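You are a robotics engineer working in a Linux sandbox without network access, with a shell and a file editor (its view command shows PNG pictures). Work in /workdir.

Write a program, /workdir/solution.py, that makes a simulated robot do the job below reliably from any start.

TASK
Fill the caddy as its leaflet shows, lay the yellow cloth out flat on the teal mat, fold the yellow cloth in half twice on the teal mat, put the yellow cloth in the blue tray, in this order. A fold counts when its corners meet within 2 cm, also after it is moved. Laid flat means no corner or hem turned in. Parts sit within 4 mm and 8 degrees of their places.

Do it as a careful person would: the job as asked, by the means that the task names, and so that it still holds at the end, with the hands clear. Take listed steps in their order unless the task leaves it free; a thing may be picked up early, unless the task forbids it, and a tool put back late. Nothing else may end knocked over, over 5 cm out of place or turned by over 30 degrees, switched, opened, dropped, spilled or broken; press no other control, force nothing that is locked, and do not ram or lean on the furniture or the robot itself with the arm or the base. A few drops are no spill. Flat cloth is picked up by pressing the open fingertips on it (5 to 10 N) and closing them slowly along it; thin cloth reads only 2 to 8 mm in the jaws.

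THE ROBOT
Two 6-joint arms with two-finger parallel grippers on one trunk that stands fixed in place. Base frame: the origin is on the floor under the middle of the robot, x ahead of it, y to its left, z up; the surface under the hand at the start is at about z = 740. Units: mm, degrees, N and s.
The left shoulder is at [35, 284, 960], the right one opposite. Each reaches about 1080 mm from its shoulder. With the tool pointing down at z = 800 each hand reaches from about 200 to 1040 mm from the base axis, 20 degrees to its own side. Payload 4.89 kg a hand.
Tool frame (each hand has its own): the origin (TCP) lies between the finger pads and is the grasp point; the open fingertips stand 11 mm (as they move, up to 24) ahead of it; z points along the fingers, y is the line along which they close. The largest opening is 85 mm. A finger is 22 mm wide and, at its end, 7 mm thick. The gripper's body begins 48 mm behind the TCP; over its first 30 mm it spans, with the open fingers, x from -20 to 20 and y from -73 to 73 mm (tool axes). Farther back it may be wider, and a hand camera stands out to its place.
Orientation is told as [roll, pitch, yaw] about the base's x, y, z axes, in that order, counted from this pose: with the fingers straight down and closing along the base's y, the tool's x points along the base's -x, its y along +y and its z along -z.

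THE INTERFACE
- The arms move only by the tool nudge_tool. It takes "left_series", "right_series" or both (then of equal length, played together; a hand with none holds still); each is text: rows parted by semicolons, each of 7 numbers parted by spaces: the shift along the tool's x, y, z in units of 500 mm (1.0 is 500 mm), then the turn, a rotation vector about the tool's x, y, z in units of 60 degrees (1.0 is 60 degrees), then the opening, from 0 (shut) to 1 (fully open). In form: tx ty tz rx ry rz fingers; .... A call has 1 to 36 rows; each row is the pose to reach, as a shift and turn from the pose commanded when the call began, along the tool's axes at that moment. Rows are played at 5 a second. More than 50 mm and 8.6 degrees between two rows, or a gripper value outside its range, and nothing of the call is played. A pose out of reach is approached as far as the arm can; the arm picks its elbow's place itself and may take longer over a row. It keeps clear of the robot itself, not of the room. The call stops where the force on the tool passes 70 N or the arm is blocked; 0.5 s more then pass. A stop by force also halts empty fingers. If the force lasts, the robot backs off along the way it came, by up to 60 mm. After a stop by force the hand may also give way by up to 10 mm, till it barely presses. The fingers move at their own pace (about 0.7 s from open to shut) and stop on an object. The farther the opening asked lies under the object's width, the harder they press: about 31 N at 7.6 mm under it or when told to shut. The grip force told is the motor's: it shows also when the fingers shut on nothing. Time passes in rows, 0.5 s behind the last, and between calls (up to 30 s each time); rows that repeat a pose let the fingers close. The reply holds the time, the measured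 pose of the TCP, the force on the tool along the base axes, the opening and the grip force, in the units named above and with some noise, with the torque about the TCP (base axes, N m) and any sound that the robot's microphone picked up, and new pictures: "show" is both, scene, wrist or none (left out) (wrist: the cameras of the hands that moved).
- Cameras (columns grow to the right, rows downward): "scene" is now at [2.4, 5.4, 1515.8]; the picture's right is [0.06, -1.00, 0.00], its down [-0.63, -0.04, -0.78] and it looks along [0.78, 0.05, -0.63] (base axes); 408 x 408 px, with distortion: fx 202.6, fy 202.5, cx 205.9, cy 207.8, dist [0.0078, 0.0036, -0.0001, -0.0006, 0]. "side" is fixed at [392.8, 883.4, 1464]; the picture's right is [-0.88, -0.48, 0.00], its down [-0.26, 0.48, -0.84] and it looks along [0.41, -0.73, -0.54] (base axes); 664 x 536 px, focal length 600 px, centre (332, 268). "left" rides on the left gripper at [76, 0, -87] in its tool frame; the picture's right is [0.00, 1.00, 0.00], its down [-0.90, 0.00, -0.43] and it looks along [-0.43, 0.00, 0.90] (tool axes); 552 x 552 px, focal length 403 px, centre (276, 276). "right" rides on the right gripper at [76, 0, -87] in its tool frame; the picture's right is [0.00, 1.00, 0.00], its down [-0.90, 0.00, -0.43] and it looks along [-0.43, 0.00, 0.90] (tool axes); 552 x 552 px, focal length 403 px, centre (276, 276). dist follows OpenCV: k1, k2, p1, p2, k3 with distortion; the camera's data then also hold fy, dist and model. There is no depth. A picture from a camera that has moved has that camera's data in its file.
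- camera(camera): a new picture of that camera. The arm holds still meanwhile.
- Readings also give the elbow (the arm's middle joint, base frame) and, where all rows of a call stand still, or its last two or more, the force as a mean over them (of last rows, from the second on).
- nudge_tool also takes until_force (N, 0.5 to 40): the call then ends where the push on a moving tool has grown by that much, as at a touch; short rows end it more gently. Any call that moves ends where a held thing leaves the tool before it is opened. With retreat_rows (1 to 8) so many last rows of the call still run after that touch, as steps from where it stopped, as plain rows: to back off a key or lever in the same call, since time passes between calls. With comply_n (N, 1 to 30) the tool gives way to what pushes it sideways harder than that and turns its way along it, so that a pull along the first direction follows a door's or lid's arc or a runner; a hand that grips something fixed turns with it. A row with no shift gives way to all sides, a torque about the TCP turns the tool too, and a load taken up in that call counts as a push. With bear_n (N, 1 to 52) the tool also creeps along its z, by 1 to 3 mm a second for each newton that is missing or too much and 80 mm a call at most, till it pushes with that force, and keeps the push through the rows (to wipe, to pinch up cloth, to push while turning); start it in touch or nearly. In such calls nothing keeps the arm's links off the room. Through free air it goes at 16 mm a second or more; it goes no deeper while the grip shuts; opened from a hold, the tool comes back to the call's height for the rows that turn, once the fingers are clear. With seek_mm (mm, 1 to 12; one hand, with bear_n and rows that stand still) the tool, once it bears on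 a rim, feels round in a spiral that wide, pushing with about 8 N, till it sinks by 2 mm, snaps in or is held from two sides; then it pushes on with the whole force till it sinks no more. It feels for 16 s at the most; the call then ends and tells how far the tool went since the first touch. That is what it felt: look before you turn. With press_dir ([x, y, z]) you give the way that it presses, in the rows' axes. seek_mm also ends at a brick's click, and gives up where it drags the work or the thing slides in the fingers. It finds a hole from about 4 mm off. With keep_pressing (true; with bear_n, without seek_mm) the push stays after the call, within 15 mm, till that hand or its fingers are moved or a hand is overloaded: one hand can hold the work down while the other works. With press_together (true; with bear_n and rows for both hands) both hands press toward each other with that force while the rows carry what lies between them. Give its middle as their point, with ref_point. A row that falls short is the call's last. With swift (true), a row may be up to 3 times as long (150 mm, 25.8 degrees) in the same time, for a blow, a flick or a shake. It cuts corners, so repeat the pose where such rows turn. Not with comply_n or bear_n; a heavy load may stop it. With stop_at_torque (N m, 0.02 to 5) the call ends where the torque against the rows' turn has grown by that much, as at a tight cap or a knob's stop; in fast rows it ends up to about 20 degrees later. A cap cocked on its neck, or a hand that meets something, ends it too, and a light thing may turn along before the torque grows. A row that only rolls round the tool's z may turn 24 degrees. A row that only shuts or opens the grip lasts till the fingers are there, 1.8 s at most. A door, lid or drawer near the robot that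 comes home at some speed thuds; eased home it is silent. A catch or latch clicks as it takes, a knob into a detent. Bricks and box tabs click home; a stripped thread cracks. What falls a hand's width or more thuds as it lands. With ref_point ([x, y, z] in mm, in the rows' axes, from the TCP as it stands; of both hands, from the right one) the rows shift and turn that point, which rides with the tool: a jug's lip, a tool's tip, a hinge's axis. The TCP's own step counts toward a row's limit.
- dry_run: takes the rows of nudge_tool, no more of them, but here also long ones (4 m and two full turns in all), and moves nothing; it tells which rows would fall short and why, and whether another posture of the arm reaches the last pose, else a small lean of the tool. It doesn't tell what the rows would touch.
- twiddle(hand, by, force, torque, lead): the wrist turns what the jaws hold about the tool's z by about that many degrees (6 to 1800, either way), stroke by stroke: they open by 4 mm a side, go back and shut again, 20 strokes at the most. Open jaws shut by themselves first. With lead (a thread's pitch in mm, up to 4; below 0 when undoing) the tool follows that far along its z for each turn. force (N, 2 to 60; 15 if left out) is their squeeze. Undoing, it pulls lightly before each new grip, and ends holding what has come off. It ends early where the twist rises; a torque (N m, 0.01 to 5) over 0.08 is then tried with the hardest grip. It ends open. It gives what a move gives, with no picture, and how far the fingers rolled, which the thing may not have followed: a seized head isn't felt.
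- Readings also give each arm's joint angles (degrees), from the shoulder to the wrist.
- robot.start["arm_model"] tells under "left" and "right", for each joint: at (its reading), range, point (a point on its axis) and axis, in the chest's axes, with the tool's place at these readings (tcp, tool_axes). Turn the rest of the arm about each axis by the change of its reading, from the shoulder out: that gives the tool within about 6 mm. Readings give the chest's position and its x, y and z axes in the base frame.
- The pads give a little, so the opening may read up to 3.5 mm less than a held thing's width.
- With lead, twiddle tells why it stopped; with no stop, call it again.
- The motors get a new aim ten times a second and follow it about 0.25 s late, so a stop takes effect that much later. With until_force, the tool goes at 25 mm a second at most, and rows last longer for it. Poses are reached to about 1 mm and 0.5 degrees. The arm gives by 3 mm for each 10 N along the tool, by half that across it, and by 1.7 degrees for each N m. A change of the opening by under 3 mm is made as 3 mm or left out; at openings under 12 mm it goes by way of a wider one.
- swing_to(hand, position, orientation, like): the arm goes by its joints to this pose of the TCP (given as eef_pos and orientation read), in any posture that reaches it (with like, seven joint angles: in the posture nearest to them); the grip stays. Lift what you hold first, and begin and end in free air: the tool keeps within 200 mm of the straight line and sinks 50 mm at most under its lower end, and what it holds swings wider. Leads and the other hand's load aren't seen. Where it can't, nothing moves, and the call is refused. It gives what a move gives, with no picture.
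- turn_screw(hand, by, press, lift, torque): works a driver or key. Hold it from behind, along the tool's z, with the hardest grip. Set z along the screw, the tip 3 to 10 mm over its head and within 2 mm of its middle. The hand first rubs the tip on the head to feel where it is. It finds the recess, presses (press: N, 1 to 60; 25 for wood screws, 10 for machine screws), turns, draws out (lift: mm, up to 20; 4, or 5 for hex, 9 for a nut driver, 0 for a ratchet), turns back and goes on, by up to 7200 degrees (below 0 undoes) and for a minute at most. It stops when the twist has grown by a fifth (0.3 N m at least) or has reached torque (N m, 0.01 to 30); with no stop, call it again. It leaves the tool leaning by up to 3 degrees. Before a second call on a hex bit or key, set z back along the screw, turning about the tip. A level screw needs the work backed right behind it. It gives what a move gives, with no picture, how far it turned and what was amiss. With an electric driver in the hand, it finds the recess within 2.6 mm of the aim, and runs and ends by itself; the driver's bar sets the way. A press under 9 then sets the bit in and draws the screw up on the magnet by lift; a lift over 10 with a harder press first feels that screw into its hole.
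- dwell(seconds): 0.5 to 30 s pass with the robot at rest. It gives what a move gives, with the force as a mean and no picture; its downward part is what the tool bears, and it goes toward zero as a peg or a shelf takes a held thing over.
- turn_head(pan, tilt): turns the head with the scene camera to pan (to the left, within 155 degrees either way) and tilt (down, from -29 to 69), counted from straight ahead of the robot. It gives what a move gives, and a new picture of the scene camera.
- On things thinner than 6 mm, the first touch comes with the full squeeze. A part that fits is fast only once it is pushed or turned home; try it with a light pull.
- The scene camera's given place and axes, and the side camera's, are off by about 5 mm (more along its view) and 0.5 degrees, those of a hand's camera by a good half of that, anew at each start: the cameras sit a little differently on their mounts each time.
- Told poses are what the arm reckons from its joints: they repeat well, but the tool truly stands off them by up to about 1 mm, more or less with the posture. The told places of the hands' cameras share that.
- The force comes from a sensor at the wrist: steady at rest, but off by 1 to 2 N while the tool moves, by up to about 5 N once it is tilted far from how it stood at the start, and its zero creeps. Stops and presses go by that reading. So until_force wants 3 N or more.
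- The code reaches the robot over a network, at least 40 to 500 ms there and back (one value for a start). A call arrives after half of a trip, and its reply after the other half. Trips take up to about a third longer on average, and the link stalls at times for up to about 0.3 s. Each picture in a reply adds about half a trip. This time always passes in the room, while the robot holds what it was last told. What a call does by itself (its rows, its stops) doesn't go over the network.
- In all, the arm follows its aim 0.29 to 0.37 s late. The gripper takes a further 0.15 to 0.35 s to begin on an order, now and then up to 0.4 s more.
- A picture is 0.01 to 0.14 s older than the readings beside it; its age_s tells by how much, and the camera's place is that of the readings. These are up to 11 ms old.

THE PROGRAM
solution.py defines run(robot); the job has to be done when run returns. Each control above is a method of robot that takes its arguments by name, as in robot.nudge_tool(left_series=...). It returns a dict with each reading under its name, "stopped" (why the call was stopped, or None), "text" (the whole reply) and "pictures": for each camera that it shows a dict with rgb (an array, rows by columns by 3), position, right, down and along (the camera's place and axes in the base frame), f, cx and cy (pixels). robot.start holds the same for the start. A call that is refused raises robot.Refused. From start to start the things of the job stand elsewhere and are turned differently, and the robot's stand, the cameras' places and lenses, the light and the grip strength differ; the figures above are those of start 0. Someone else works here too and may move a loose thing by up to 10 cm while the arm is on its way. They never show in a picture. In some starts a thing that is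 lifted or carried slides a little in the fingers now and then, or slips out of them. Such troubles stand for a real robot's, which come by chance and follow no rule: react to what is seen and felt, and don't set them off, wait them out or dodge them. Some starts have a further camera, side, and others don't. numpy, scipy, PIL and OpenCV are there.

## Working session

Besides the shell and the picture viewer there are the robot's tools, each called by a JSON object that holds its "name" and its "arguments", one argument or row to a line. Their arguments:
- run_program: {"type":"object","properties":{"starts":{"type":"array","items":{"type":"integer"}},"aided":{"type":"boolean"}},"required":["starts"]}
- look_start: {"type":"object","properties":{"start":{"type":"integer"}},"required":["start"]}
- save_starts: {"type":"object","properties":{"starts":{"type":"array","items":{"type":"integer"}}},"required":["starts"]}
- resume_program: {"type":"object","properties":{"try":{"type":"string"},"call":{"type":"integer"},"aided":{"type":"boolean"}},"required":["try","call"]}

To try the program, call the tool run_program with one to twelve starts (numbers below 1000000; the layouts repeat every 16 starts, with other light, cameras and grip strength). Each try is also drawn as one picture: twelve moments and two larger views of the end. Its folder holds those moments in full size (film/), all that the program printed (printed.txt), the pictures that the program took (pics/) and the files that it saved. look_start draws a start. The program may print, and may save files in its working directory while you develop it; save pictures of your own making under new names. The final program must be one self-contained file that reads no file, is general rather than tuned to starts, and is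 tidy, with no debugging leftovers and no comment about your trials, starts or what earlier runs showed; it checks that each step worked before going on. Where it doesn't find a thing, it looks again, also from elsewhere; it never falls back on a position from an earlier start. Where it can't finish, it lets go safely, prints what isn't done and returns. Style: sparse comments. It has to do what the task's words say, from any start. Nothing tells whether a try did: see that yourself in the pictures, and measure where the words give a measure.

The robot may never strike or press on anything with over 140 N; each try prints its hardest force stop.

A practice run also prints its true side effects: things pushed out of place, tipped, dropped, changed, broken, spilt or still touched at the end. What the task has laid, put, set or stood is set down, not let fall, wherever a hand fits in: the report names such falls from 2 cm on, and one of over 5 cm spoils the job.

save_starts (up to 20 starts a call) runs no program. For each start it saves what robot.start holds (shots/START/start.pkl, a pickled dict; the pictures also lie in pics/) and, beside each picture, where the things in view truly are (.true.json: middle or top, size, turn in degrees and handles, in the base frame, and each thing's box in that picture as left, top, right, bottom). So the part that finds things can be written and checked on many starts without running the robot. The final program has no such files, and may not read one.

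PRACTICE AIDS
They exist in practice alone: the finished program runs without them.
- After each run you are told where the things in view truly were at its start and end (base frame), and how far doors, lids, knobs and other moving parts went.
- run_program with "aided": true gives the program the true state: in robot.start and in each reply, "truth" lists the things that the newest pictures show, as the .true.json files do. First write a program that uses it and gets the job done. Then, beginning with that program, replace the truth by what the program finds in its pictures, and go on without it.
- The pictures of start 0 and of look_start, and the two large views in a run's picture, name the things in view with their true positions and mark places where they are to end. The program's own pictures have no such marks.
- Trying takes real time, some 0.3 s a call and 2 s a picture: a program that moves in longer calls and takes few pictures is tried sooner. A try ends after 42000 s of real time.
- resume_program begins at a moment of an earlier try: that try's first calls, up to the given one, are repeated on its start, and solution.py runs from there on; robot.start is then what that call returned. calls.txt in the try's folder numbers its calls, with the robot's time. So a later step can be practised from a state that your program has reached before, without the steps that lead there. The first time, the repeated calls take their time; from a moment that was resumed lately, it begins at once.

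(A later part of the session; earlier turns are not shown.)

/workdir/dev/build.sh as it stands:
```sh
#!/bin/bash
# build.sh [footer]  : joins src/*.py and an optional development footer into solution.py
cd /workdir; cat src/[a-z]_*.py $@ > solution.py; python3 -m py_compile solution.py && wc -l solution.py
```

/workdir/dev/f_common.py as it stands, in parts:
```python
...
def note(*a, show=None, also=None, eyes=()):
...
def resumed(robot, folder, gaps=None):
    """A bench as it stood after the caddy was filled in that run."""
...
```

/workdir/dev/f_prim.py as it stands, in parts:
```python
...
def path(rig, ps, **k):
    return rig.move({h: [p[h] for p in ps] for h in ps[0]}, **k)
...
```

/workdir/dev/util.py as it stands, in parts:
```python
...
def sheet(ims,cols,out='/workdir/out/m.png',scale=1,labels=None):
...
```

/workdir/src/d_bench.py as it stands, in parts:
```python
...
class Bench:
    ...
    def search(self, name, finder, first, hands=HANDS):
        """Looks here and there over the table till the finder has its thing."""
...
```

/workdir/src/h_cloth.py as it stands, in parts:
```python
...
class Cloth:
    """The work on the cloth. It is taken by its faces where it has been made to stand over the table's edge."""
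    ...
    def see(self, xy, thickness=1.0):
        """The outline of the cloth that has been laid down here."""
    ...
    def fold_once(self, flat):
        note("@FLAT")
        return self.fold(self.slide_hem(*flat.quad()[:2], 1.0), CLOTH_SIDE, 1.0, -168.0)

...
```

View /workdir/out/m.png

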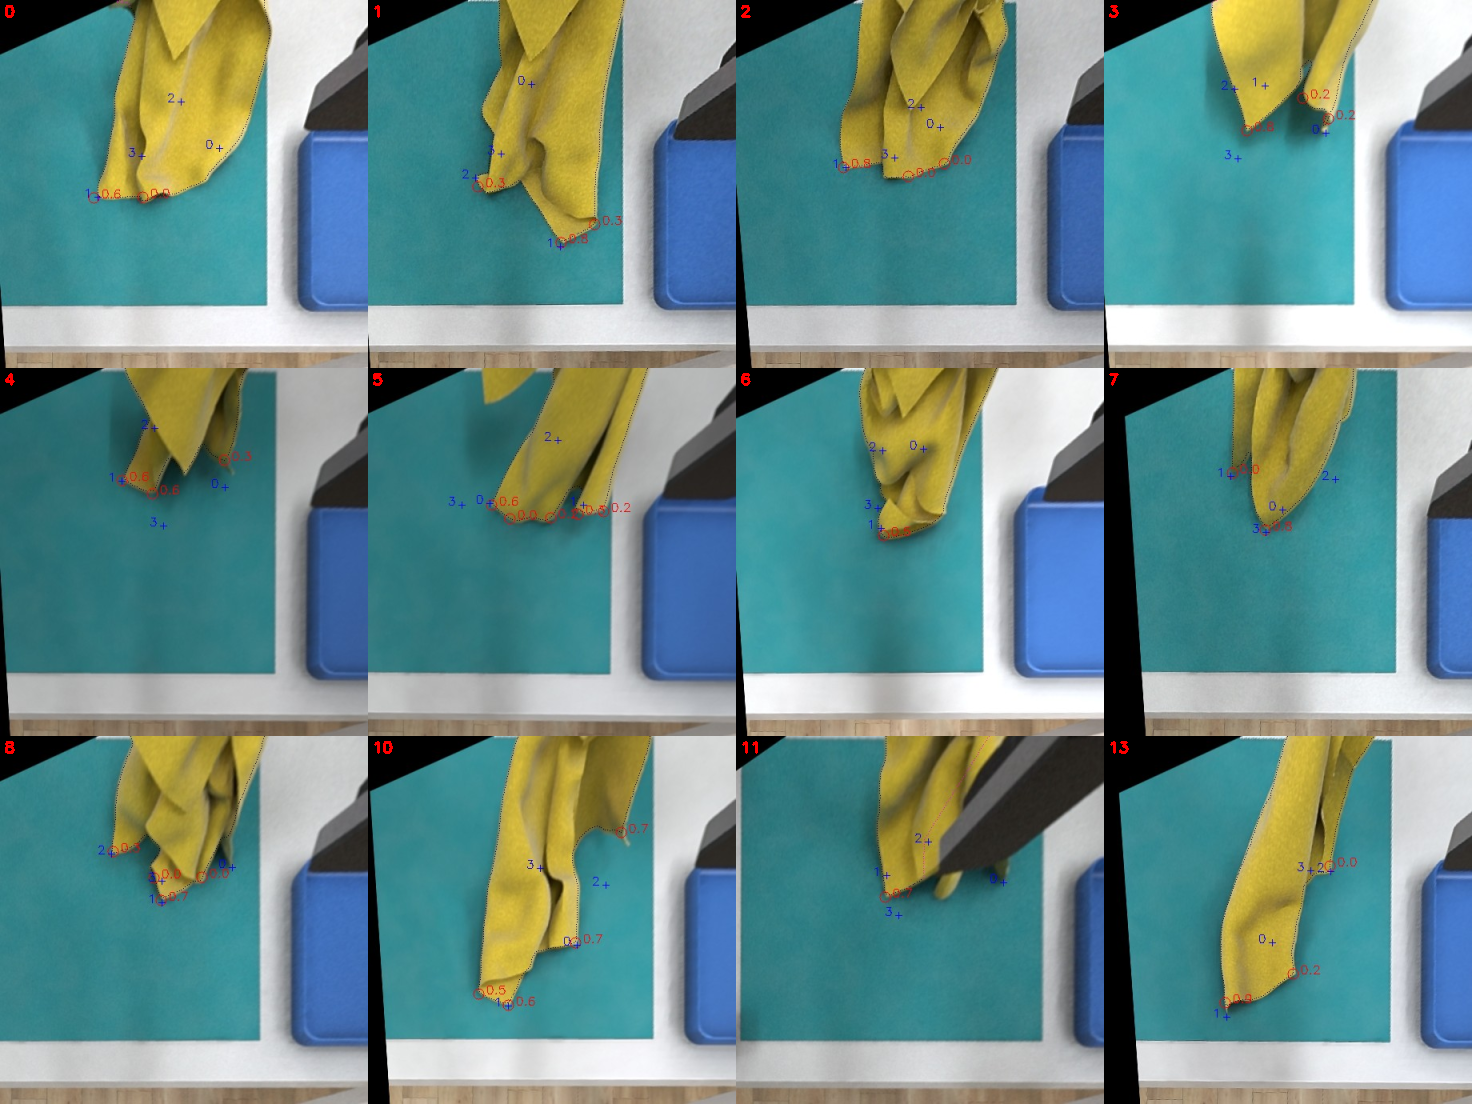

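```bash
cd /workdir; for s in 0 1 2 3 5 6 8 9 10 11 14; do echo == $s; sed -n '/FILLED/,$p' runs/034_start$s/log.txt | grep -E " T " | head -8 | cut -c1-190; done | head -100
```

```text
== 0
 [1052 -295]] [([999, -437], 89, 3, (0.98)), ([1058, -342], 147, 3, (0.0)), ([946, -194], 92, 2, (1.0)), ([918, -267], 132, 1, (0.04)), ([915, -348], 96, 1, (0.3)), ([996, -433], 174, 1, (0.
[125 267s 297r] @hover ([945.7, -192.8], (1.0)) | T [[910, -360, 743], [994, -433, 750], [1000, -312, 784], [946, -191, 741]] o=0.27 d=112,126,139,173,110,247
[132 282s 338r] @@taken [('right', [939.3, -249.6], (68.10), (-21.89), 0, (741.85), 2.0)] | T [[910, -360, 742], [994, -433, 750], [1002, -312, 782], [934, -218, 741]] o=0.25 d=112,125,123,1
[134 287s 355r] @@swept (70, 400, 0) [(2.0, [893.1, -192.6, 1163.5, -23.4, 15.3, 8.7])] | T [[956, -147, 916], [854, -243, 808], [939, -226, 896], [900, -171, 1114]] o=0.15 d=177,124,228,207
[136 293s 388r] @@swept (-350, 372, 25) [(2.0, [715.6, 148.5, 1134.3, 101.3, 24.5, -5 ])] | T [[670, 191, 884], [791, 162, 785], [719, 213, 873], [698, 150, 1084]] o=0.14 d=159,125,221,206,5
[138 299s 415r] @@swept (0, 70, 30) [(2.0, [716.2, -203.8, 835 , 101.6, 29.4, -5.9])] | T [[691, 4, 743], [812, 80, 745], [614, -5, 741], [713, -192, 780]] o=0.37 d=143,216,215,201,78,292
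[142 306s 457r] @dragged [716.5 -190.2] [([728, -270], 80, 70, 2, (0.83)), ([807, 87], 292, 125, 0, (0.07)), ([782, 112], 309, 93, 3, (0.69)), ([614, -3], 214, 82, 3, (1.0)), ([686, -231], 5
[144 309s 474r] @hover ([614.4, -2.8], (1.0)) | T [[691, 4, 743], [812, 80, 745], [613, -5, 741], [713, -192, 780]] o=0.37 d=143,216,216,201,79,292
== 1
 [1051 -162]] [([940, -363], 131, 1, (0.03)), ([1051, -162], 91, 1, (0.92)), ([900, -254], 110, 1, (0.49)), ([907, -298], 153, 0, (0.0)), ([893, -328], 76, 5, (0.45))] | T [[906, -261, 741],
[142 283s 321r] @hover ([1049 , -158.1], (0.77)) | T [[906, -261, 741], [949, -367, 741], [938, -366, 764], [1051, -158, 741]] o=0.28 d=114,26,238,178,112,233
[152 300s 388r] @@taken [('right', [1041.8, -218.8], (104.11), (14.11), 24, (740.68), 2.3)] | T [[906, -261, 741], [949, -367, 741], [939, -367, 755], [1058, -194, 741]] o=0.25 d=114,17,210,
[154 305s 408r] @@swept (70, 400, 0) [(2.0, [980.1, -168.8, 1162.5, 15.2, 35.6, -2.4])] | T [[977, -173, 937], [936, -229, 846], [976, -128, 924], [1015, -149, 1125]] o=0.14 d=114,134,206,19
[156 310s 441r] @@swept (-350, 372, 25) [(2.0, [714.7, 218.9, 1137.5, 104 , 27.5, -10.9])] | T [[726, 208, 915], [769, 170, 824], [679, 202, 900], [699, 247, 1096]] o=0.13 d=108,122,202,187,
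[158 316s 482r] @@swept (0, 70, 30) [(2.0, [714.7, -133.3, 836.2, 101.4, 29.1, -5.7])] | T [[736, 22, 754], [785, 31, 744], [683, 30, 746], [696, -105, 796]] o=0.29 d=51,102,145,140,54,171
[162 323s 534r] @dragged [715.9 -119.9] [([816, -87], 106, 10, 15, (0.0)), ([850, 37], 207, 102, 4, (0.79)), ([787, 68], 200, 122, 0, (0.3)), ([700, 29], 150, 133, 0, (0.0)), ([651, -17], 12
[164 327s 560r] @hover ([850 , 37.8], (0.89)) | T [[736, 22, 754], [785, 30, 744], [683, 30, 746], [696, -105, 796]] o=0.3 d=51,102,145,140,54,170
== 2
 [1016 -260]] [([970, -439], 89, 2, (0.83)), ([1030, -290], 128, 0, (0.13)), ([953, -201], 73, 5, (0.71)), ([907, -340], 139, 2, (0.0)), ([901, -334], 106, 4, (0.2)), ([912, -374], 177, 16, 
[129 272s 305r] @hover ([970.6, -440.2], (0.83)) | T [[901, -353, 746], [967, -440, 749], [917, -349, 783], [956, -204, 741]] o=0.22 d=109,109,156,159,41,236
[139 291s 397r] @@taken [('right', [968 , -374.3], (-94.34), (-4.34), 0, (747.45), 3.6)] | T [[890, -352, 754], [967, -416, 744], [928, -349, 766], [953, -200, 741]] o=0.22 d=101,81,153,165,
[141 295s 436r] @@swept (70, 400, 0) [(3.1, [923.6, -313 , 1167 , -4.7, 20.9, 1.4])] | T [[896, -345, 1058], [940, -335, 1109], [900, -280, 1110], [924, -274, 919]] o=0.11 d=68,68,193,159,83
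[143 301s 499r] @@swept (-350, 372, 25) [(3.1, [713.5, 149.7, 1135.5, 101.1, 24.3, -4.7])] | T [[761, 128, 1026], [733, 176, 1078], [719, 217, 925], [701, 131, 876]] o=0.1 d=76,159,101,162,1
[145 308s 560r] @@swept (0, 70, 30) [(3.1, [716.3, -200.6, 834.2, 101.7, 29.6, -5.4])] | T [[741, -223, 741], [735, -170, 780], [723, -24, 753], [688, -54, 743]] o=0.19 d=66,149,47,177,200,1
[149 314s 620r] @dragged [716.2 -189.2] [([746, -45], 148, 115, 1, (0.33)), ([713, -32], 158, 138, 1, (0.0)), ([638, -68], 145, 96, 1, (1.0))] | T [[741, -223, 741], [735, -170, 780], [723, 
[152 324s 704r] @@swept (70, 400, 0) [(3.1, [731.9, -121.4, 1167.4, 100 , -0 , 0.1])] | T [[758, -192, 1065], [755, -120, 1107], [738, -91, 950], [711, -154, 920]] o=0.1 d=83,161,75,157,154,
== 3
 [1000 -90]] [([907, -320], 90, 4, (0.6)), ([1040, -127], 217, 3, (0.0)), ([1000, -90], 106, 2, (0.55)), ([963, -115], 121, 1, (0.1)), ([886, -209], 105, 2, (0.23)), ([890, -284], 125, 1, (0
[137 278s 309r] @hover ([912.4, -326.2], (0.80)) | T [[880, -217, 741], [910, -323, 752], [971, -279, 795], [999, -83, 741]] o=0.3 d=111,87,205,179,123,256
[147 296s 397r] @@taken [('right', [925.1, -258.2], (-90.85), (-0.85), 0, (743.55), 2.8)] | T [[879, -214, 741], [918, -296, 748], [971, -289, 771], [999, -82, 741]] o=0.29 d=91,58,211,178,1
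[149 301s 428r] @@swept (70, 400, 0) [(2.1, [889.9, -194.7, 1164.2, -1 , 17.9, 2.2])] | T [[929, -168, 986], [898, -226, 1120], [974, -243, 958], [857, -179, 863]] o=0.13 d=149,180,164,143,9
[151 306s 469r] @@swept (-350, 372, 25) [(2.1, [714.3, 219.2, 1137.8, 103.4, 27.1, -10.7])] | T [[691, 263, 960], [750, 241, 1099], [764, 305, 940], [699, 192, 838]] o=0.13 d=153,172,166,141
[153 312s 518r] @@swept (0, 70, 30) [(2.1, [715.5, -132.2, 833.1, 101.5, 29.8, -5.8])] | T [[677, -10, 743], [749, -109, 794], [728, 59, 744], [683, 37, 743]] o=0.25 d=133,177,50,47,86,168
[157 320s 581r] @dragged [715.2 -120.1] [([776, -28], 111, 114, 2, (0.44)), ([726, 59], 180, 127, 1, (0.19)), ([656, 71], 200, 141, 1, (0.0)), ([610, 44], 195, 85, 3, (1.0)), ([731, -205], 8
[159 323s 605r] @hover ([609.6, 45.5], (0.84)) | T [[677, -10, 743], [749, -110, 794], [728, 59, 744], [683, 37, 743]] o=0.25 d=133,177,50,47,86,169
== 5
 [1063 -89]] [([935, -306], 97, 1, (0.59)), ([969, -295], 176, 64, (0.0)), ([1046, -243], 148, 1, (0.0)), ([1063, -89], 88, 3, (1.0)), ([917, -147], 121, 1, (0.25)), ([917, -237], 191, 3, (0
[125 269s 292r] @hover ([1061 , -84.4], (1.0)) | T [[913, -185, 741], [937, -309, 741], [969, -299, 741], [1067, -85, 741]] o=0.31 d=126,34,235,184,127,259
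[135 288s 356r] @@taken [('right', [1059.6, -143.1], (103.92), (13.92), 31, (741.52), 2.0)] | T [[913, -185, 741], [937, -308, 741], [965, -299, 741], [1072, -118, 741]] o=0.29 d=125,29,210,
[137 293s 376r] @@swept (70, 400, 0) [(2.0, [986.3, -106.9, 1162.6, 14.2, 43 , -0.5])] | T [[992, -64, 913], [967, -166, 813], [1048, -129, 916], [1018, -80, 1128]] o=0.14 d=145,136,220,217,
[139 298s 408r] @@swept (-350, 372, 25) [(2.0, [714.8, 220 , 1136.5, 103.5, 27 , -10.6])] | T [[684, 216, 890], [786, 199, 792], [726, 271, 882], [706, 244, 1088]] o=0.14 d=142,130,209,201,7
[141 304s 456r] @@swept (0, 70, 30) [(2.0, [714.5, -131.9, 834.8, 101.6, 29.4, -6.1])] | T [[708, -1, 743], [801, 97, 748], [706, 75, 754], [704, -106, 787]] o=0.32 d=135,98,184,114,77,228
[145 312s 512r] @dragged [714.3 -120 ] [([823, -67], 121, 132, 2, (0.05)), ([795, 106], 240, 125, 0, (0.07)), ([772, 133], 260, 99, 4, (0.59)), ([664, 26], 155, 82, 3, (0.68)), ([701, -100],
[147 315s 534r] @hover ([772.6, 136.7], (0.70)) | T [[708, -1, 743], [801, 97, 748], [706, 75, 754], [704, -106, 787]] o=0.32 d=135,98,184,114,77,228
== 6
 [999 -29]] [([967, -227], 165, 2, (0.0)), ([1006, -207], 158, 3, (0.0)), ([999, -29], 99, 1, (0.75)), ([902, -115], 90, 3, (0.29)), ([891, -128], 94, 6, (0.22)), ([928, -235], 104, 2, (0.77
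[146 319s 355r] @hover ([932.5, -244.9], (0.77)) | T [[894, -136, 741], [931, -242, 756], [1002, -158, 767], [1000, -22, 741]] o=0.25 d=113,111,138,156,113,231
[156 338s 480r] @@taken [('right', [932.2, -184.9], (-65.40), (24.59), 0, (745.25), 2.7)] | T [[877, -137, 741], [951, -218, 751], [1011, -165, 762], [988, -23, 741]] o=0.25 d=110,81,145,159
[158 343s 526r] @@swept (70, 400, 0) [(2.7, [893.9, -123.2, 1165.6, 25.6, 20.2, -4.8])] | T [[971, -123, 1017], [928, -141, 1118], [962, -81, 967], [892, -110, 919]] o=0.12 d=111,166,90,127,
[160 348s 574r] @@swept (-350, 372, 25) [(2.7, [713.8, 218.5, 1134.9, 103.9, 26.9, -10.9])] | T [[734, 298, 996], [742, 255, 1094], [683, 298, 938], [711, 230, 883]] o=0.12 d=107,172,92,134,
[162 354s 630r] @@swept (0, 70, 30) [(2.7, [713.1, -133.2, 834.4, 101.1, 29.6, -5.8])] | T [[769, -40, 786], [738, -95, 793], [671, 64, 743], [708, 57, 743]] o=0.23 d=64,180,38,122,149,163
[166 363s 701r] @dragged [714.9 -120 ] [([737, 63], 184, 81, 4, (0.89)), ([663, 57], 185, 134, 0, (0.0)), ([601, 1], 166, 111, 4, (0.56)), ([621, -40], 124, 170, 0, (0.0)), ([649, -123], 66,
[168 365s 725r] @hover ([736.5, 63.7], (0.94)) | T [[769, -40, 786], [738, -95, 793], [671, 64, 743], [708, 57, 743]] o=0.23 d=64,180,38,122,149,163
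== 8
 [1021 -113]] [([958, -366], 87, 3, (0.87)), ([957, -360], 197, 3, (0.0)), ([1021, -113], 94, 5, (0.58)), ([893, -218], 122, 1, (0.23)), ([911, -341], 122, 0, (0.1))] | T [[892, -263, 741], 
[125 253s 278r] @hover ([958.2, -365.6], (0.70)) | T [[892, -263, 741], [957, -366, 741], [973, -349, 762], [1005, -122, 742]] o=0.31 d=122,31,230,181,120,249
[135 271s 342r] @@taken [('right', [964.2, -308.6], (-111.31), (-21.31), 0, (742.65), 2.3)] | T [[891, -257, 741], [975, -329, 741], [973, -312, 758], [997, -123, 743]] o=0.29 d=111,24,191,1
[137 275s 369r] @@swept (70, 400, 0) [(2.3, [919.7, -247.1, 1162.3, -23.2, 19 , 8.5])] | T [[934, -291, 897], [944, -262, 1133], [931, -250, 1158], [981, -193, 897]] o=0.1 d=238,31,272,109,2
[139 281s 402r] @@swept (-350, 372, 25) [(2.3, [712.6, 198.1, 1136.2, 102.7, 25.9, -7.9])] | T [[748, 227, 865], [718, 233, 1111], [711, 212, 1133], [646, 226, 860]] o=0.1 d=248,31,281,102,2
[141 288s 446r] @@swept (0, 70, 30) [(2.3, [715.4, -153 , 834.3, 101.4, 29.2, -5.5])] | T [[775, 41, 752], [721, -117, 813], [713, -139, 832], [612, 80, 751]] o=0.36 d=178,30,254,168,207,234
[145 294s 494r] @dragged [716 -140.5] [([775, 33], 183, 99, 2, (0.57)), ([613, 92], 254, 105, 4, (0.5)), ([693, -176], 42, 172, 1, (0.0))] | T [[775, 41, 752], [721, -117, 812], [713, -140, 
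[147 299s 525r] @hover ([778.2, 45.7], (0.39)) | T [[775, 41, 752], [721, -117, 812], [713, -140, 832], [612, 80, 751]] o=0.36 d=177,32,255,168,207,233
== 9
 [974 -98]] [([987, -313], 110, 0, (0.4)), ([1054, -215], 129, 1, (0.12)), ([974, -98], 85, 2, (0.78)), ([952, -136], 189, 9, (0.0)), ([887, -202], 113, 3, (0.39)), ([933, -311], 116, 1, (0.
[138 304s 335r] @hover ([973.4, -95.3], (0.74)) | T [[908, -252, 744], [992, -316, 742], [963, -274, 775], [976, -96, 741]] o=0.27 d=106,61,182,170,67,221
[146 321s 406r] @@taken [('right', [1002 , -150.7], (130.54), (40.54), 16, (740.57), 2.4)] | T [[908, -252, 745], [992, -315, 744], [1032, -321, 742], [983, -127, 744]] o=0.29 d=105,40,200,1
[148 326s 442r] @@swept (70, 400, 0) [(2.4, [942 , -108 , 1162.3, 43.7, 28.9, -8.3])] | T [[931, -78, 942], [971, -191, 832], [1030, -52, 936], [934, -81, 1130]] o=0.16 d=163,183,218,188,103
[150 332s 477r] @@swept (-350, 372, 25) [(2.0, [711.4, 217.8, 1137.6, 103.9, 27.3, -10.7])] | T [[683, 228, 917], [791, 189, 806], [717, 310, 908], [686, 225, 1101]] o=0.15 d=160,175,213,184
[152 338s 521r] @@swept (0, 70, 30) [(2.0, [713.2, -133 , 834.8, 101.3, 29.2, -5.8])] | T [[699, -65, 743], [822, 62, 746], [688, 88, 746], [685, -125, 801]] o=0.34 d=177,136,220,85,153,238
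[156 346s 581r] @dragged [714.9 -120.3] [([826, 109], 255, 65, 4, (0.66)), ([679, 80], 204, 118, 0, (0.12)), ([659, 60], 189, 98, 3, (0.59)), ([686, -102], 35, 177, 0, (0.0)), ([702, -162], 
[158 351s 614r] @hover ([827.1, 111.5], (1.0)) | T [[699, -65, 743], [822, 62, 746], [688, 88, 746], [685, -125, 801]] o=0.34 d=177,136,220,85,153,238
== 10
 [993 -321]] [([942, -493], 84, 3, (0.76)), ([988, -434], 127, 1, (0.11)), ([1002, -339], 148, 0, (0.0)), ([954, -269], 115, 1, (0.39)), ([912, -283], 105, 0, (0.23)), ([877, -385], 131, 0, 
[125 316s 331r] @hover ([942.4, -493.5], (0.75)) | T [[866, -401, 742], [942, -492, 746], [889, -453, 769], [926, -274, 741]] o=0.21 d=119,70,185,140,63,219
[135 337s 476r] @@taken [('right', [947.1, -434 ], (-109.51), (-19.51), 0, (743.55), 2.4)] | T [[858, -399, 745], [944, -477, 755], [921, -444, 781], [937, -287, 741]] o=0.19 d=117,48,163,13
[137 343s 520r] @@swept (70, 400, 0) [(2.4, [914.2, -368.8, 1164.5, -20 , 14.3, 3.9])] | T [[798, -353, 970], [928, -404, 1153], [875, -364, 1157], [954, -305, 894]] o=0.14 d=230,67,281,180,
[139 350s 575r] @@swept (-350, 372, 25) [(2.4, [715.5, 149.9, 1136.4, 100.9, 24.5, -4.7])] | T [[760, 54, 933], [760, 126, 1116], [730, 113, 1125], [645, 159, 857]] o=0.14 d=197,34,285,173,2
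[141 357s 630r] @@swept (0, 70, 30) [(2.4, [714.4, -202 , 835.4, 101.4, 29.3, -5.4])] | T [[743, -164, 743], [759, -221, 813], [716, -236, 808], [641, 0, 751]] o=0.24 d=92,46,254,193,101,258
[145 366s 694r] @dragged [715 -189.6] [([776, -148], 74, 95, 4, (0.6)), ([689, -3], 188, 138, 0, (0.0)), ([642, 3], 206, 66, 5, (0.48))] | T [[743, -164, 743], [759, -221, 813], [716, -236, 
[147 371s 737r] @hover ([644.1, 4.4], (0.83)) | T [[743, -164, 743], [759, -221, 813], [716, -236, 808], [641, 0, 751]] o=0.24 d=92,46,254,193,101,258
== 11
 [1051 -475]] [([991, -648], 87, 3, (0.83)), ([995, -403], 24, 27, (0.0)), ([996, -494], 170, 0, (0.0)), ([961, -520], 156, 1, (0.0)), ([936, -537], 89, 2, (0.3)), ([963, -572], 225, 6, (0.0
[152 328s 364r] @hover ([991 , -647.9], (0.90)) | T [[928, -543, 749], [989, -647, 748], [1004, -607, 780], [997, -400, 741]] o=0.21 d=121,53,211,159,104,247
[162 346s 463r] @@taken [('right', [986.4, -580.7], (-78.79), (11.20), 8, (741.94), 2.7)] | T [[921, -550, 751], [980, -615, 741], [1009, -599, 752], [1011, -396, 746]] o=0.21 d=88,35,203,17
[164 351s 500r] @@swept (70, 400, 0) [(2.7, [942.6, -518.8, 1163.6, 13 , 21.4, -6.9])] | T [[946, -555, 946], [948, -543, 1115], [951, -517, 940], [960, -460, 864]] o=0.12 d=169,177,95,126,3
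[166 357s 544r] @@swept (-350, 372, 25) [(2.7, [716.8, -49.9, 1138 , 100.9, 24.8, -4.7])] | T [[748, -46, 920], [738, -38, 1087], [712, -44, 915], [663, -34, 838]] o=0.11 d=167,174,92,119,36
[168 363s 590r] @@swept (0, 70, 30) [(2.7, [715 , -403 , 836 , 101.4, 29.1, -5.9])] | T [[725, -278, 743], [739, -388, 788], [688, -240, 744], [654, -141, 746]] o=0.29 d=120,163,105,154,53,2
[172 371s 648r] @dragged [715.3 -389.9] [([766, -261], 138, 117, 3, (0.33)), ([729, -194], 197, 101, 2, (0.64)), ([654, -140], 257, 89, 2, (0.66)), ([617, -156], 254, 115, 1, (0.35))] | T [[
[174 375s 674r] @hover ([732.8, -189.8], (0.69)) | T [[725, -278, 743], [739, -388, 788], [688, -240, 744], [654, -141, 746]] o=0.29 d=120,163,105,154,53,265
== 14
 [1034 -28]] [([1030, -216], 96, 4, (0.83)), ([1070, -136], 123, 2, (0.26)), ([1063, -105], 168, 1, (0.0)), ([1047, -55], 180, 1366, (0.0)), ([1027, -24], 155, 0, (0.0)), ([967, 24], 95, 5, 
[129 254s 288r] @hover ([1032 , -217.5], (0.85)) | T [[936, -151, 743], [1026, -217, 753], [964, -186, 774], [970, 19, 748]] o=0.21 d=112,72,207,173,54,243
[138 270s 368r] @@taken [('right', [999.8, -158.6], (-68.40), (21.59), 16, (742.47), 3.0)] | T [[935, -161, 752], [1023, -201, 751], [960, -177, 757], [970, 18, 754]] o=0.21 d=97,68,195,182,
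[140 275s 399r] @@swept (70, 400, 0) [(3.0, [945.3, -104.7, 1162.6, 23 , 33.6, -3.7])] | T [[922, -159, 1002], [976, -139, 1111], [912, -104, 1139], [1010, -45, 897]] o=0.12 d=123,78,268,178
[142 280s 439r] @@swept (-350, 372, 25) [(3.0, [713.6, 218.8, 1135.8, 103.7, 27.2, -10.6])] | T [[770, 185, 973], [756, 228, 1076], [712, 183, 1112], [681, 285, 862]] o=0.11 d=112,73,272,174
[144 286s 492r] @@swept (0, 70, 30) [(3.0, [716.1, -133.5, 835.7, 101.4, 29.2, -5.8])] | T [[726, -112, 745], [757, -125, 777], [717, -168, 805], [639, 68, 746]] o=0.22 d=46,65,255,200,83,22
[148 293s 557r] @dragged [715.7 -120.2] [([688, 84], 206, 112, 3, (0.44)), ([639, 71], 206, 78, 4, (0.68)), ([664, -32], 103, 164, 2, (0.0)), ([715, -179], 59, 200, 1, (0.0)), ([670, -152], 
[150 298s 598r] @hover ([638.9, 70.9], (0.67)) | T [[726, -112, 745], [757, -126, 776], [717, -168, 804], [639, 68, 746]] o=0.22 d=46,64,255,200,82,229
```

```bash
cd /workdir; python3 -c "
import sys,re,glob; sys.path.insert(0,'dev')
from util import *
ims=[];lab=[]
for s in [0,1,2,3,4,5,6,7,8,10,11,13]:
    d=f'runs/035_start{s}/'; L=open(d+'log.txt').read()
    n=int(re.search(r'^\[(\d+) \S+ \S+\] @hover',L,re.M)[1])
    im=np.array(Image.open(d+f'o_{n:04d}.jpg'))[80:380,80:380]
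    ims.append(im); lab.append(s)
sheet(ims,4,scale=1.25,labels=lab)
"
```

```text
(no output)
```

View /workdir/out/m.png

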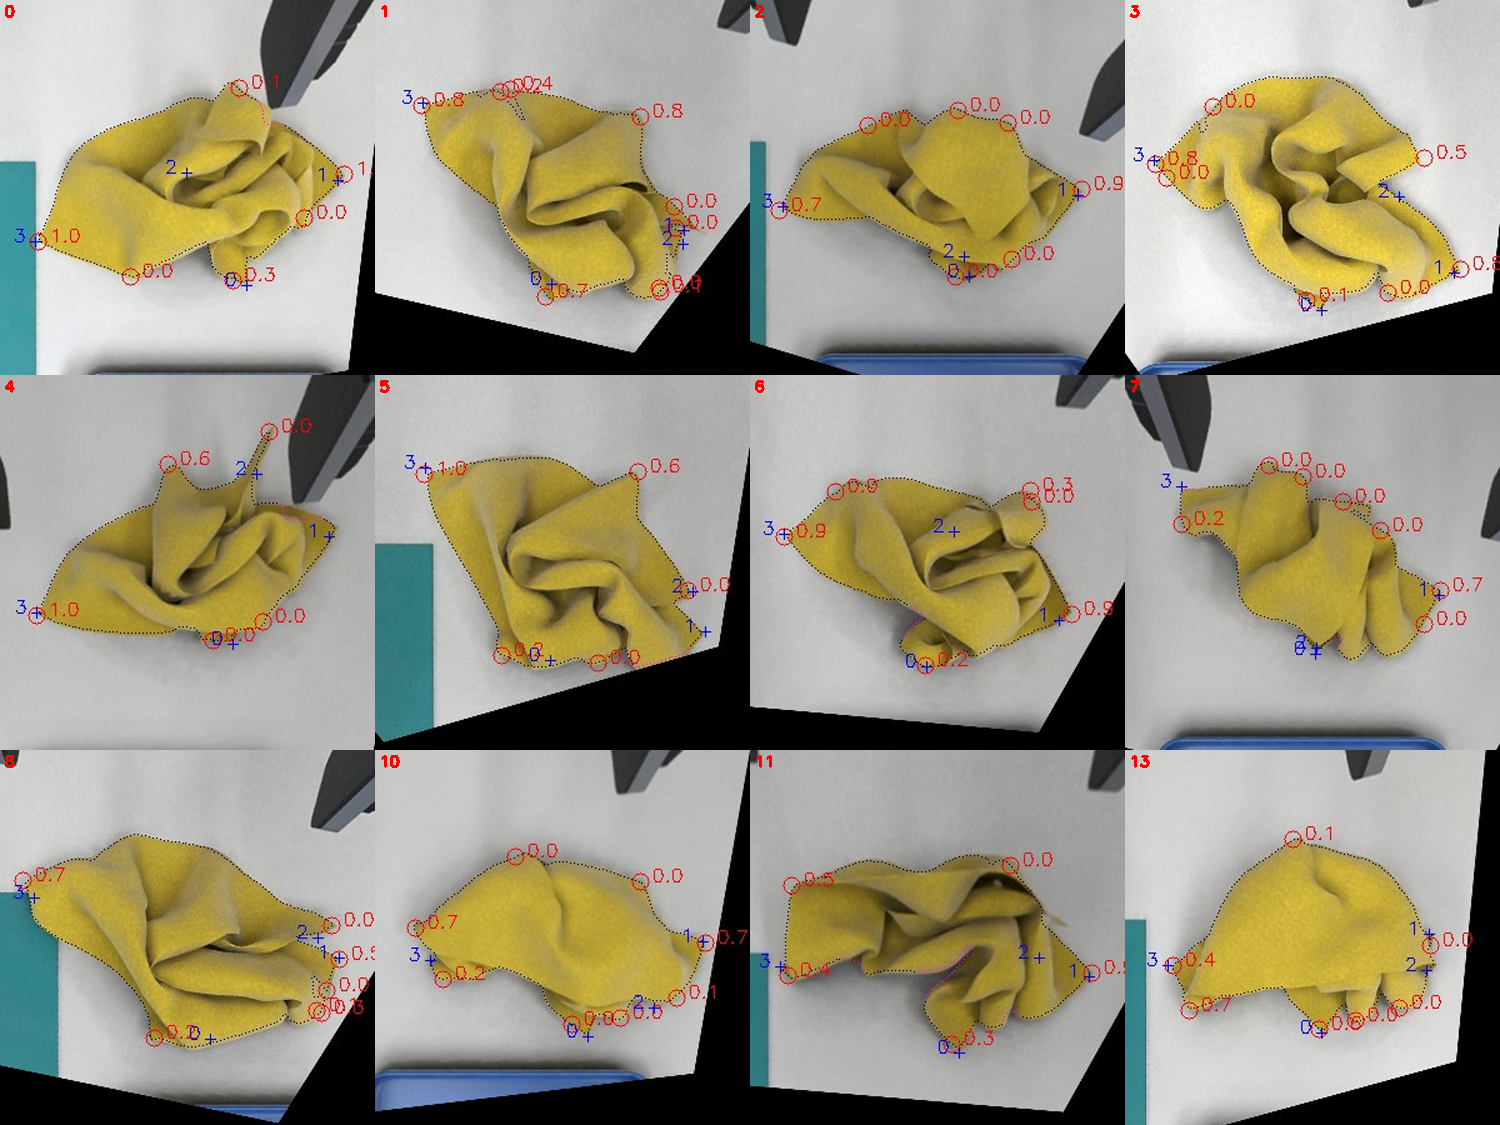

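```bash
cd /workdir; grep -E "^\[(32[0-9]|33[0-9]) " runs/034_start1/log.txt | cut -c1-250; sed -n 324,334p runs/034_start1/calls.txt; cat dev/f_x.py | head -30
```

```text
[320 602s 2110r] press left 8.5 0.08 0.33 743.3 | 
[320 602s 2110r] press right 7.7 0.02 0.79 742.5 | 
[321 604s 2118r] press left 10.7 0.06 0.25 743.3 | 
[321 604s 2118r] press right 9.3 -0.00 0.79 742.5 | 
[322 605s 2125r] press left 10.5 0.02 0.18 743.3 | 
[322 605s 2125r] press right 9.2 -0.04 0.79 742.5 | 
[323 606s 2133r] press left 11.0 0.04 0.18 743.3 | 
[323 606s 2133r] press right 10.9 -0.02 0.83 742.5 | 
[324 608s 2140r] press left 10.8 0.05 0.14 743.3 | 
[324 608s 2140r] press right 10.6 -0.03 0.83 742.5 | 
[332 627s 2188r] @see 2 1.01 [[645 230]
[336 633s 2195r] @FLAT [[642.4 225.8]
[339 640s 2208r] press left 0.7 -0.03 0.0 743.2 | 
[339 640s 2208r] press right 1.4 0.04 0.0 742.8 | 
324 607.6 s nudge_tool
325 609.0 s nudge_tool
326 613.2 s nudge_tool
327 615.1 s nudge_tool
328 619.2 s nudge_tool
329 623.0 s nudge_tool
330 623.0 s camera
331 626.9 s nudge_tool
332 627.0 s camera
333 628.9 s nudge_tool
334 633.2 s nudge_tool
def run(robot):
  try:
    bench = resumed(robot, 0, M0); rig = bench.rig; F = Fingers(rig)
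    by_edge(bench, F, 700, -24)
  except Exception:
        note(_tb.format_exc()); print(_tb.format_exc()[-100:])
```

```bash
cd /workdir; cat > dev/f_x.py <<'EOF'
def run(robot):
    try:
        bench = resumed(robot, "034_start1"); c = Cloth(bench)
        c.xy = np.array([-30.0, -15.0])
        flat = c.see(c.xy); note("flat?", flat.flat())
        strip = c.fold_once(flat)
        note("@@end")
    except Late:
        note("LATE")
    except Exception:
        note(_tb.format_exc()); print(_tb.format_exc()[-200:]); note("@@end")
EOF
dev/build.sh dev/f_common.py dev/f_x.py
```

```text
1868 solution.py
```

{"name": "resume_program", "arguments": {
  "try": "034_start1",
  "call": 332,
  "aided": true
}}

```text
start 1: the program ran to its end; ended at 702 s after 41 calls; force stops 0; side effects: none; picture: runs/036_start1/film.png
truly, at the start (base frame, mm): pouring caddy middle [867.0, 452.0, 762.0], turned -172.0 degrees; three-well mould middle [768.0, 32.0, 750.0], turned -7.0 degrees; pink silicone cup middle [750.0, 111.0, 773.0], turned 74.0 degrees; pink mica pot middle [704.0, -55.0, 762.0], turned 145.0 degrees; pink stirring rod middle [663.0, 392.0, 800.0], turned -19.0 degrees; white silicone cup middle [860.0, 281.0, 773.0], turned 78.0 degrees; white mica pot middle [760.0, 190.0, 762.0], turned -24.0 degrees; white stirring rod middle [681.0, 445.0, 800.0], turned -19.0 degrees; yellow cloth middle [964.0, -273.0, 759.0], its own corners [[906.0, -261.0, 741.0], [949.0, -367.0, 741.0], [938.0, -366.0, 764.0], [1051.0, -158.0, 741.0]], 28% lying open; teal mat top [820.0, 100.0, 742.0], turned -90.0 degrees; pour tray top [730.0, -235.0, 744.0], turned -90.0 degrees; blue tray middle [730.0, -235.0, 751.0], turned -90.0 degrees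; rod block middle [672.0, 418.0, 757.0], turned -109.0 degrees
truly, at the end (base frame, mm): pouring caddy middle [867.0, 452.0, 762.0], turned -172.0 degrees; three-well mould middle [861.0, 497.0, 760.0], turned -172.0 degrees; pink silicone cup middle [950.0, 421.0, 783.0], turned 91.0 degrees; pink mica pot middle [945.0, 510.0, 772.0], turned -168.0 degrees; pink stirring rod middle [897.0, 405.0, 807.0], turned 19.0 degrees; white silicone cup middle [794.0, 399.0, 783.0], turned 85.0 degrees; white mica pot middle [775.0, 487.0, 772.0], turned 24.0 degrees; white stirring rod middle [850.0, 399.0, 807.0], turned 29.0 degrees; yellow cloth middle [670.0, 88.0, 735.0], its own corners [[572.0, -59.0, 688.0], [583.0, 214.0, 699.0], [805.0, 239.0, 745.0], [814.0, -56.0, 743.0]], 82% lying open; teal mat top [820.0, 100.0, 742.0], turned -90.0 degrees; pour tray top [730.0, -235.0, 744.0], turned -90.0 degrees; rod block middle [672.0, 418.0, 757.0], turned -109.0 degrees; blue tray middle [730.0, -235.0, 751.0], turned -90.0 degrees
ckness)
                     ~~~~~~~~~~~~~^^^^^^^^^^^^^^^^^^^^^
  File "solution.py", line 1611, in take_hem
    raise Setback("the cloth does not slide")
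<run_path>.Setback: the cloth does not slide
```

```bash
cd /workdir; grep -v "^ " runs/036_start1/log.txt | cut -c1-260; ls runs/036_start1 | grep jpg | tr '\n' ' '
```

```text
[3 632s 1770r] @see 1.01 True [296 295.5] [283 286 293 285] [(90, 2, (1.0)), (94, 1, (1.0)), (100, 2, (0.9)), (105, 1, (0.8))] | T -178,-160,5 -179,127,3 106,131,5 109,-163,3 o=0.97 d=287,285,294,287,407,409
[3 632s 1770r] flat? True | 
[3 632s 1770r] @FLAT | T -178,-160,5 -179,127,3 106,131,5 109,-163,3 o=0.97 d=287,285,294,287,407,409
[5 639s 1780r] pressed [((2.87), [-1 , 0.7, 6.3]), ((2.57), [-1.6, 0.3, 8.1])] | 
[6 642s 1794r] @@slid [-91.5 -0.4] -0.48 None [([-222.8, 83.6, -0.7], [1.5, 0 , 3.8]), ([-222.2, -115.6, -1 ], [1.5, 0.5, 5.2])] | T -257,-159,-22 -242,117,-12 19,128,5 17,-166,3 o=0.94 d=277,262,294,275,399,384
[11 648s 1805r] @hem [20.9 23.4] [[-255, 130], [-258, -161]] | T -256,-160,-24 -242,116,-12 18,128,5 17,-166,3 o=0.93 d=277,261,294,274,399,383
[13 655s 1814r] pressed [((1.17), [-0.3, -0.2, 0.4]), ((0.57), [-0.2, -0.2, 1.3])] | 
[14 656s 1820r] @@slid [-5.9 0.4] 0.48 None [([-222.1, 87.6, -1.2], [2.1, -0.1, 6.6]), ([-221.5, -119 , -1.1], [1.7, 0.1, 2.8])] | T -261,-159,-23 -247,113,-15 12,130,5 13,-164,3 o=0.93 d=272,260,294,275,399,380
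[19 662s 1833r] @hem [20 21.8] [[-257, 129], [-256, -162]] | T -253,-161,-34 -242,113,-21 9,131,5 11,-163,3 o=0.89 d=275,253,294,267,394,375
[21 670s 1842r] pressed [((0.77), [-0.8, -0.6, 0.9]), ((0.67), [-1.1, -0.5, 4 ])] | 
[22 671s 1847r] @@slid [-7.1 0.3] 0.34 None [([-222.2, 87.6, -0.9], [1.1, 0 , 4.4]), ([-221.9, -118.8, -1.1], [0.7, 0.1, 3 ])] | T -257,-159,-34 -242,114,-22 3,133,5 6,-162,3 o=0.87 d=274,247,295,266,393,372
[27 677s 1858r] @hem [20.8 22.5] [[-258, 131], [-259, -161]] | T -255,-159,-37 -242,113,-24 2,133,5 6,-162,3 o=0.87 d=273,247,295,264,391,371
[29 684s 1867r] pressed [((0.87), [-0.5, 0 , 3.7]), ((0.67), [-0.6, -0.4, 0.1])] | 
[30 686s 1872r] @@slid [-6.4 0.3] 0.34 None [([-222.5, 89.4, -1 ], [1.9, 0.4, 5.2]), ([-221.8, -118.4, -1.2], [0.7, -0.6, 5.1])] | T -266,-159,-32 -246,114,-25 -5,135,5 0,-160,3 o=0.87 d=274,244,295,268,395,369
[35 692s 1885r] @hem [19 23.5] [[-257, 132], [-260, -162]] | T -252,-159,-46 -235,113,-35 -7,135,5 -2,-160,3 o=0.84 d=273,233,295,255,386,361
[37 699s 1894r] pressed [((0.97), [-0.1, 0.2, 0.1]), ((0.67), [0.7, -0.4, 4.2])] | 
[38 700s 1899r] @@slid [-6.7 0.7] 0.88 None [([-222.6, 89.4, -1 ], [1 , 0 , 6.5]), ([-222.1, -119.8, -0.8], [1.9, 0.1, 3.4])] | T -246,-158,-51 -243,115,-38 -15,139,5 -7,-156,3 o=0.83 d=273,233,295,245,380,362
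[40 702s 1905r] Traceback (most recent call last):
<run_path>.Setback: the cloth does not slide
[40 702s 1905r] @@end | T -249,-159,-51 -238,114,-41 -16,139,5 -7,-156,3 o=0.82 d=273,228,295,248,382,358
o_0003.jpg o_0011.jpg o_0011b.jpg o_0019.jpg o_0019b.jpg o_0027.jpg o_0027b.jpg o_0035.jpg o_0035b.jpg p_0006_side.jpg p_0014_side.jpg p_0022_side.jpg p_0030_side.jpg p_0038_side.jpg p_0040_side.jpg 
```

```bash
cd /workdir; ls runs/036_start1/pics | grep png | tr '\n' ' '; python3 -c "
import sys,re,glob; sys.path.insert(0,'dev')
from util import *
d='runs/036_start1/'
L=sorted(glob.glob(d+'pics/*_left.png'));R=sorted(glob.glob(d+'pics/*_right.png'))
sheet([d+'p_0006_side.jpg',L[1],R[1],d+'p_0040_side.jpg',L[4],R[4]],3,scale=.8)
"
```

```text
379_right.png 381_left.png 382_right.png 386_side.png 389_left.png 390_right.png 395_side.png 398_left.png 399_right.png 403_side.png 406_left.png 407_right.png 411_side.png 415_left.png 416_right.png 420_side.png 422_side.png 
```

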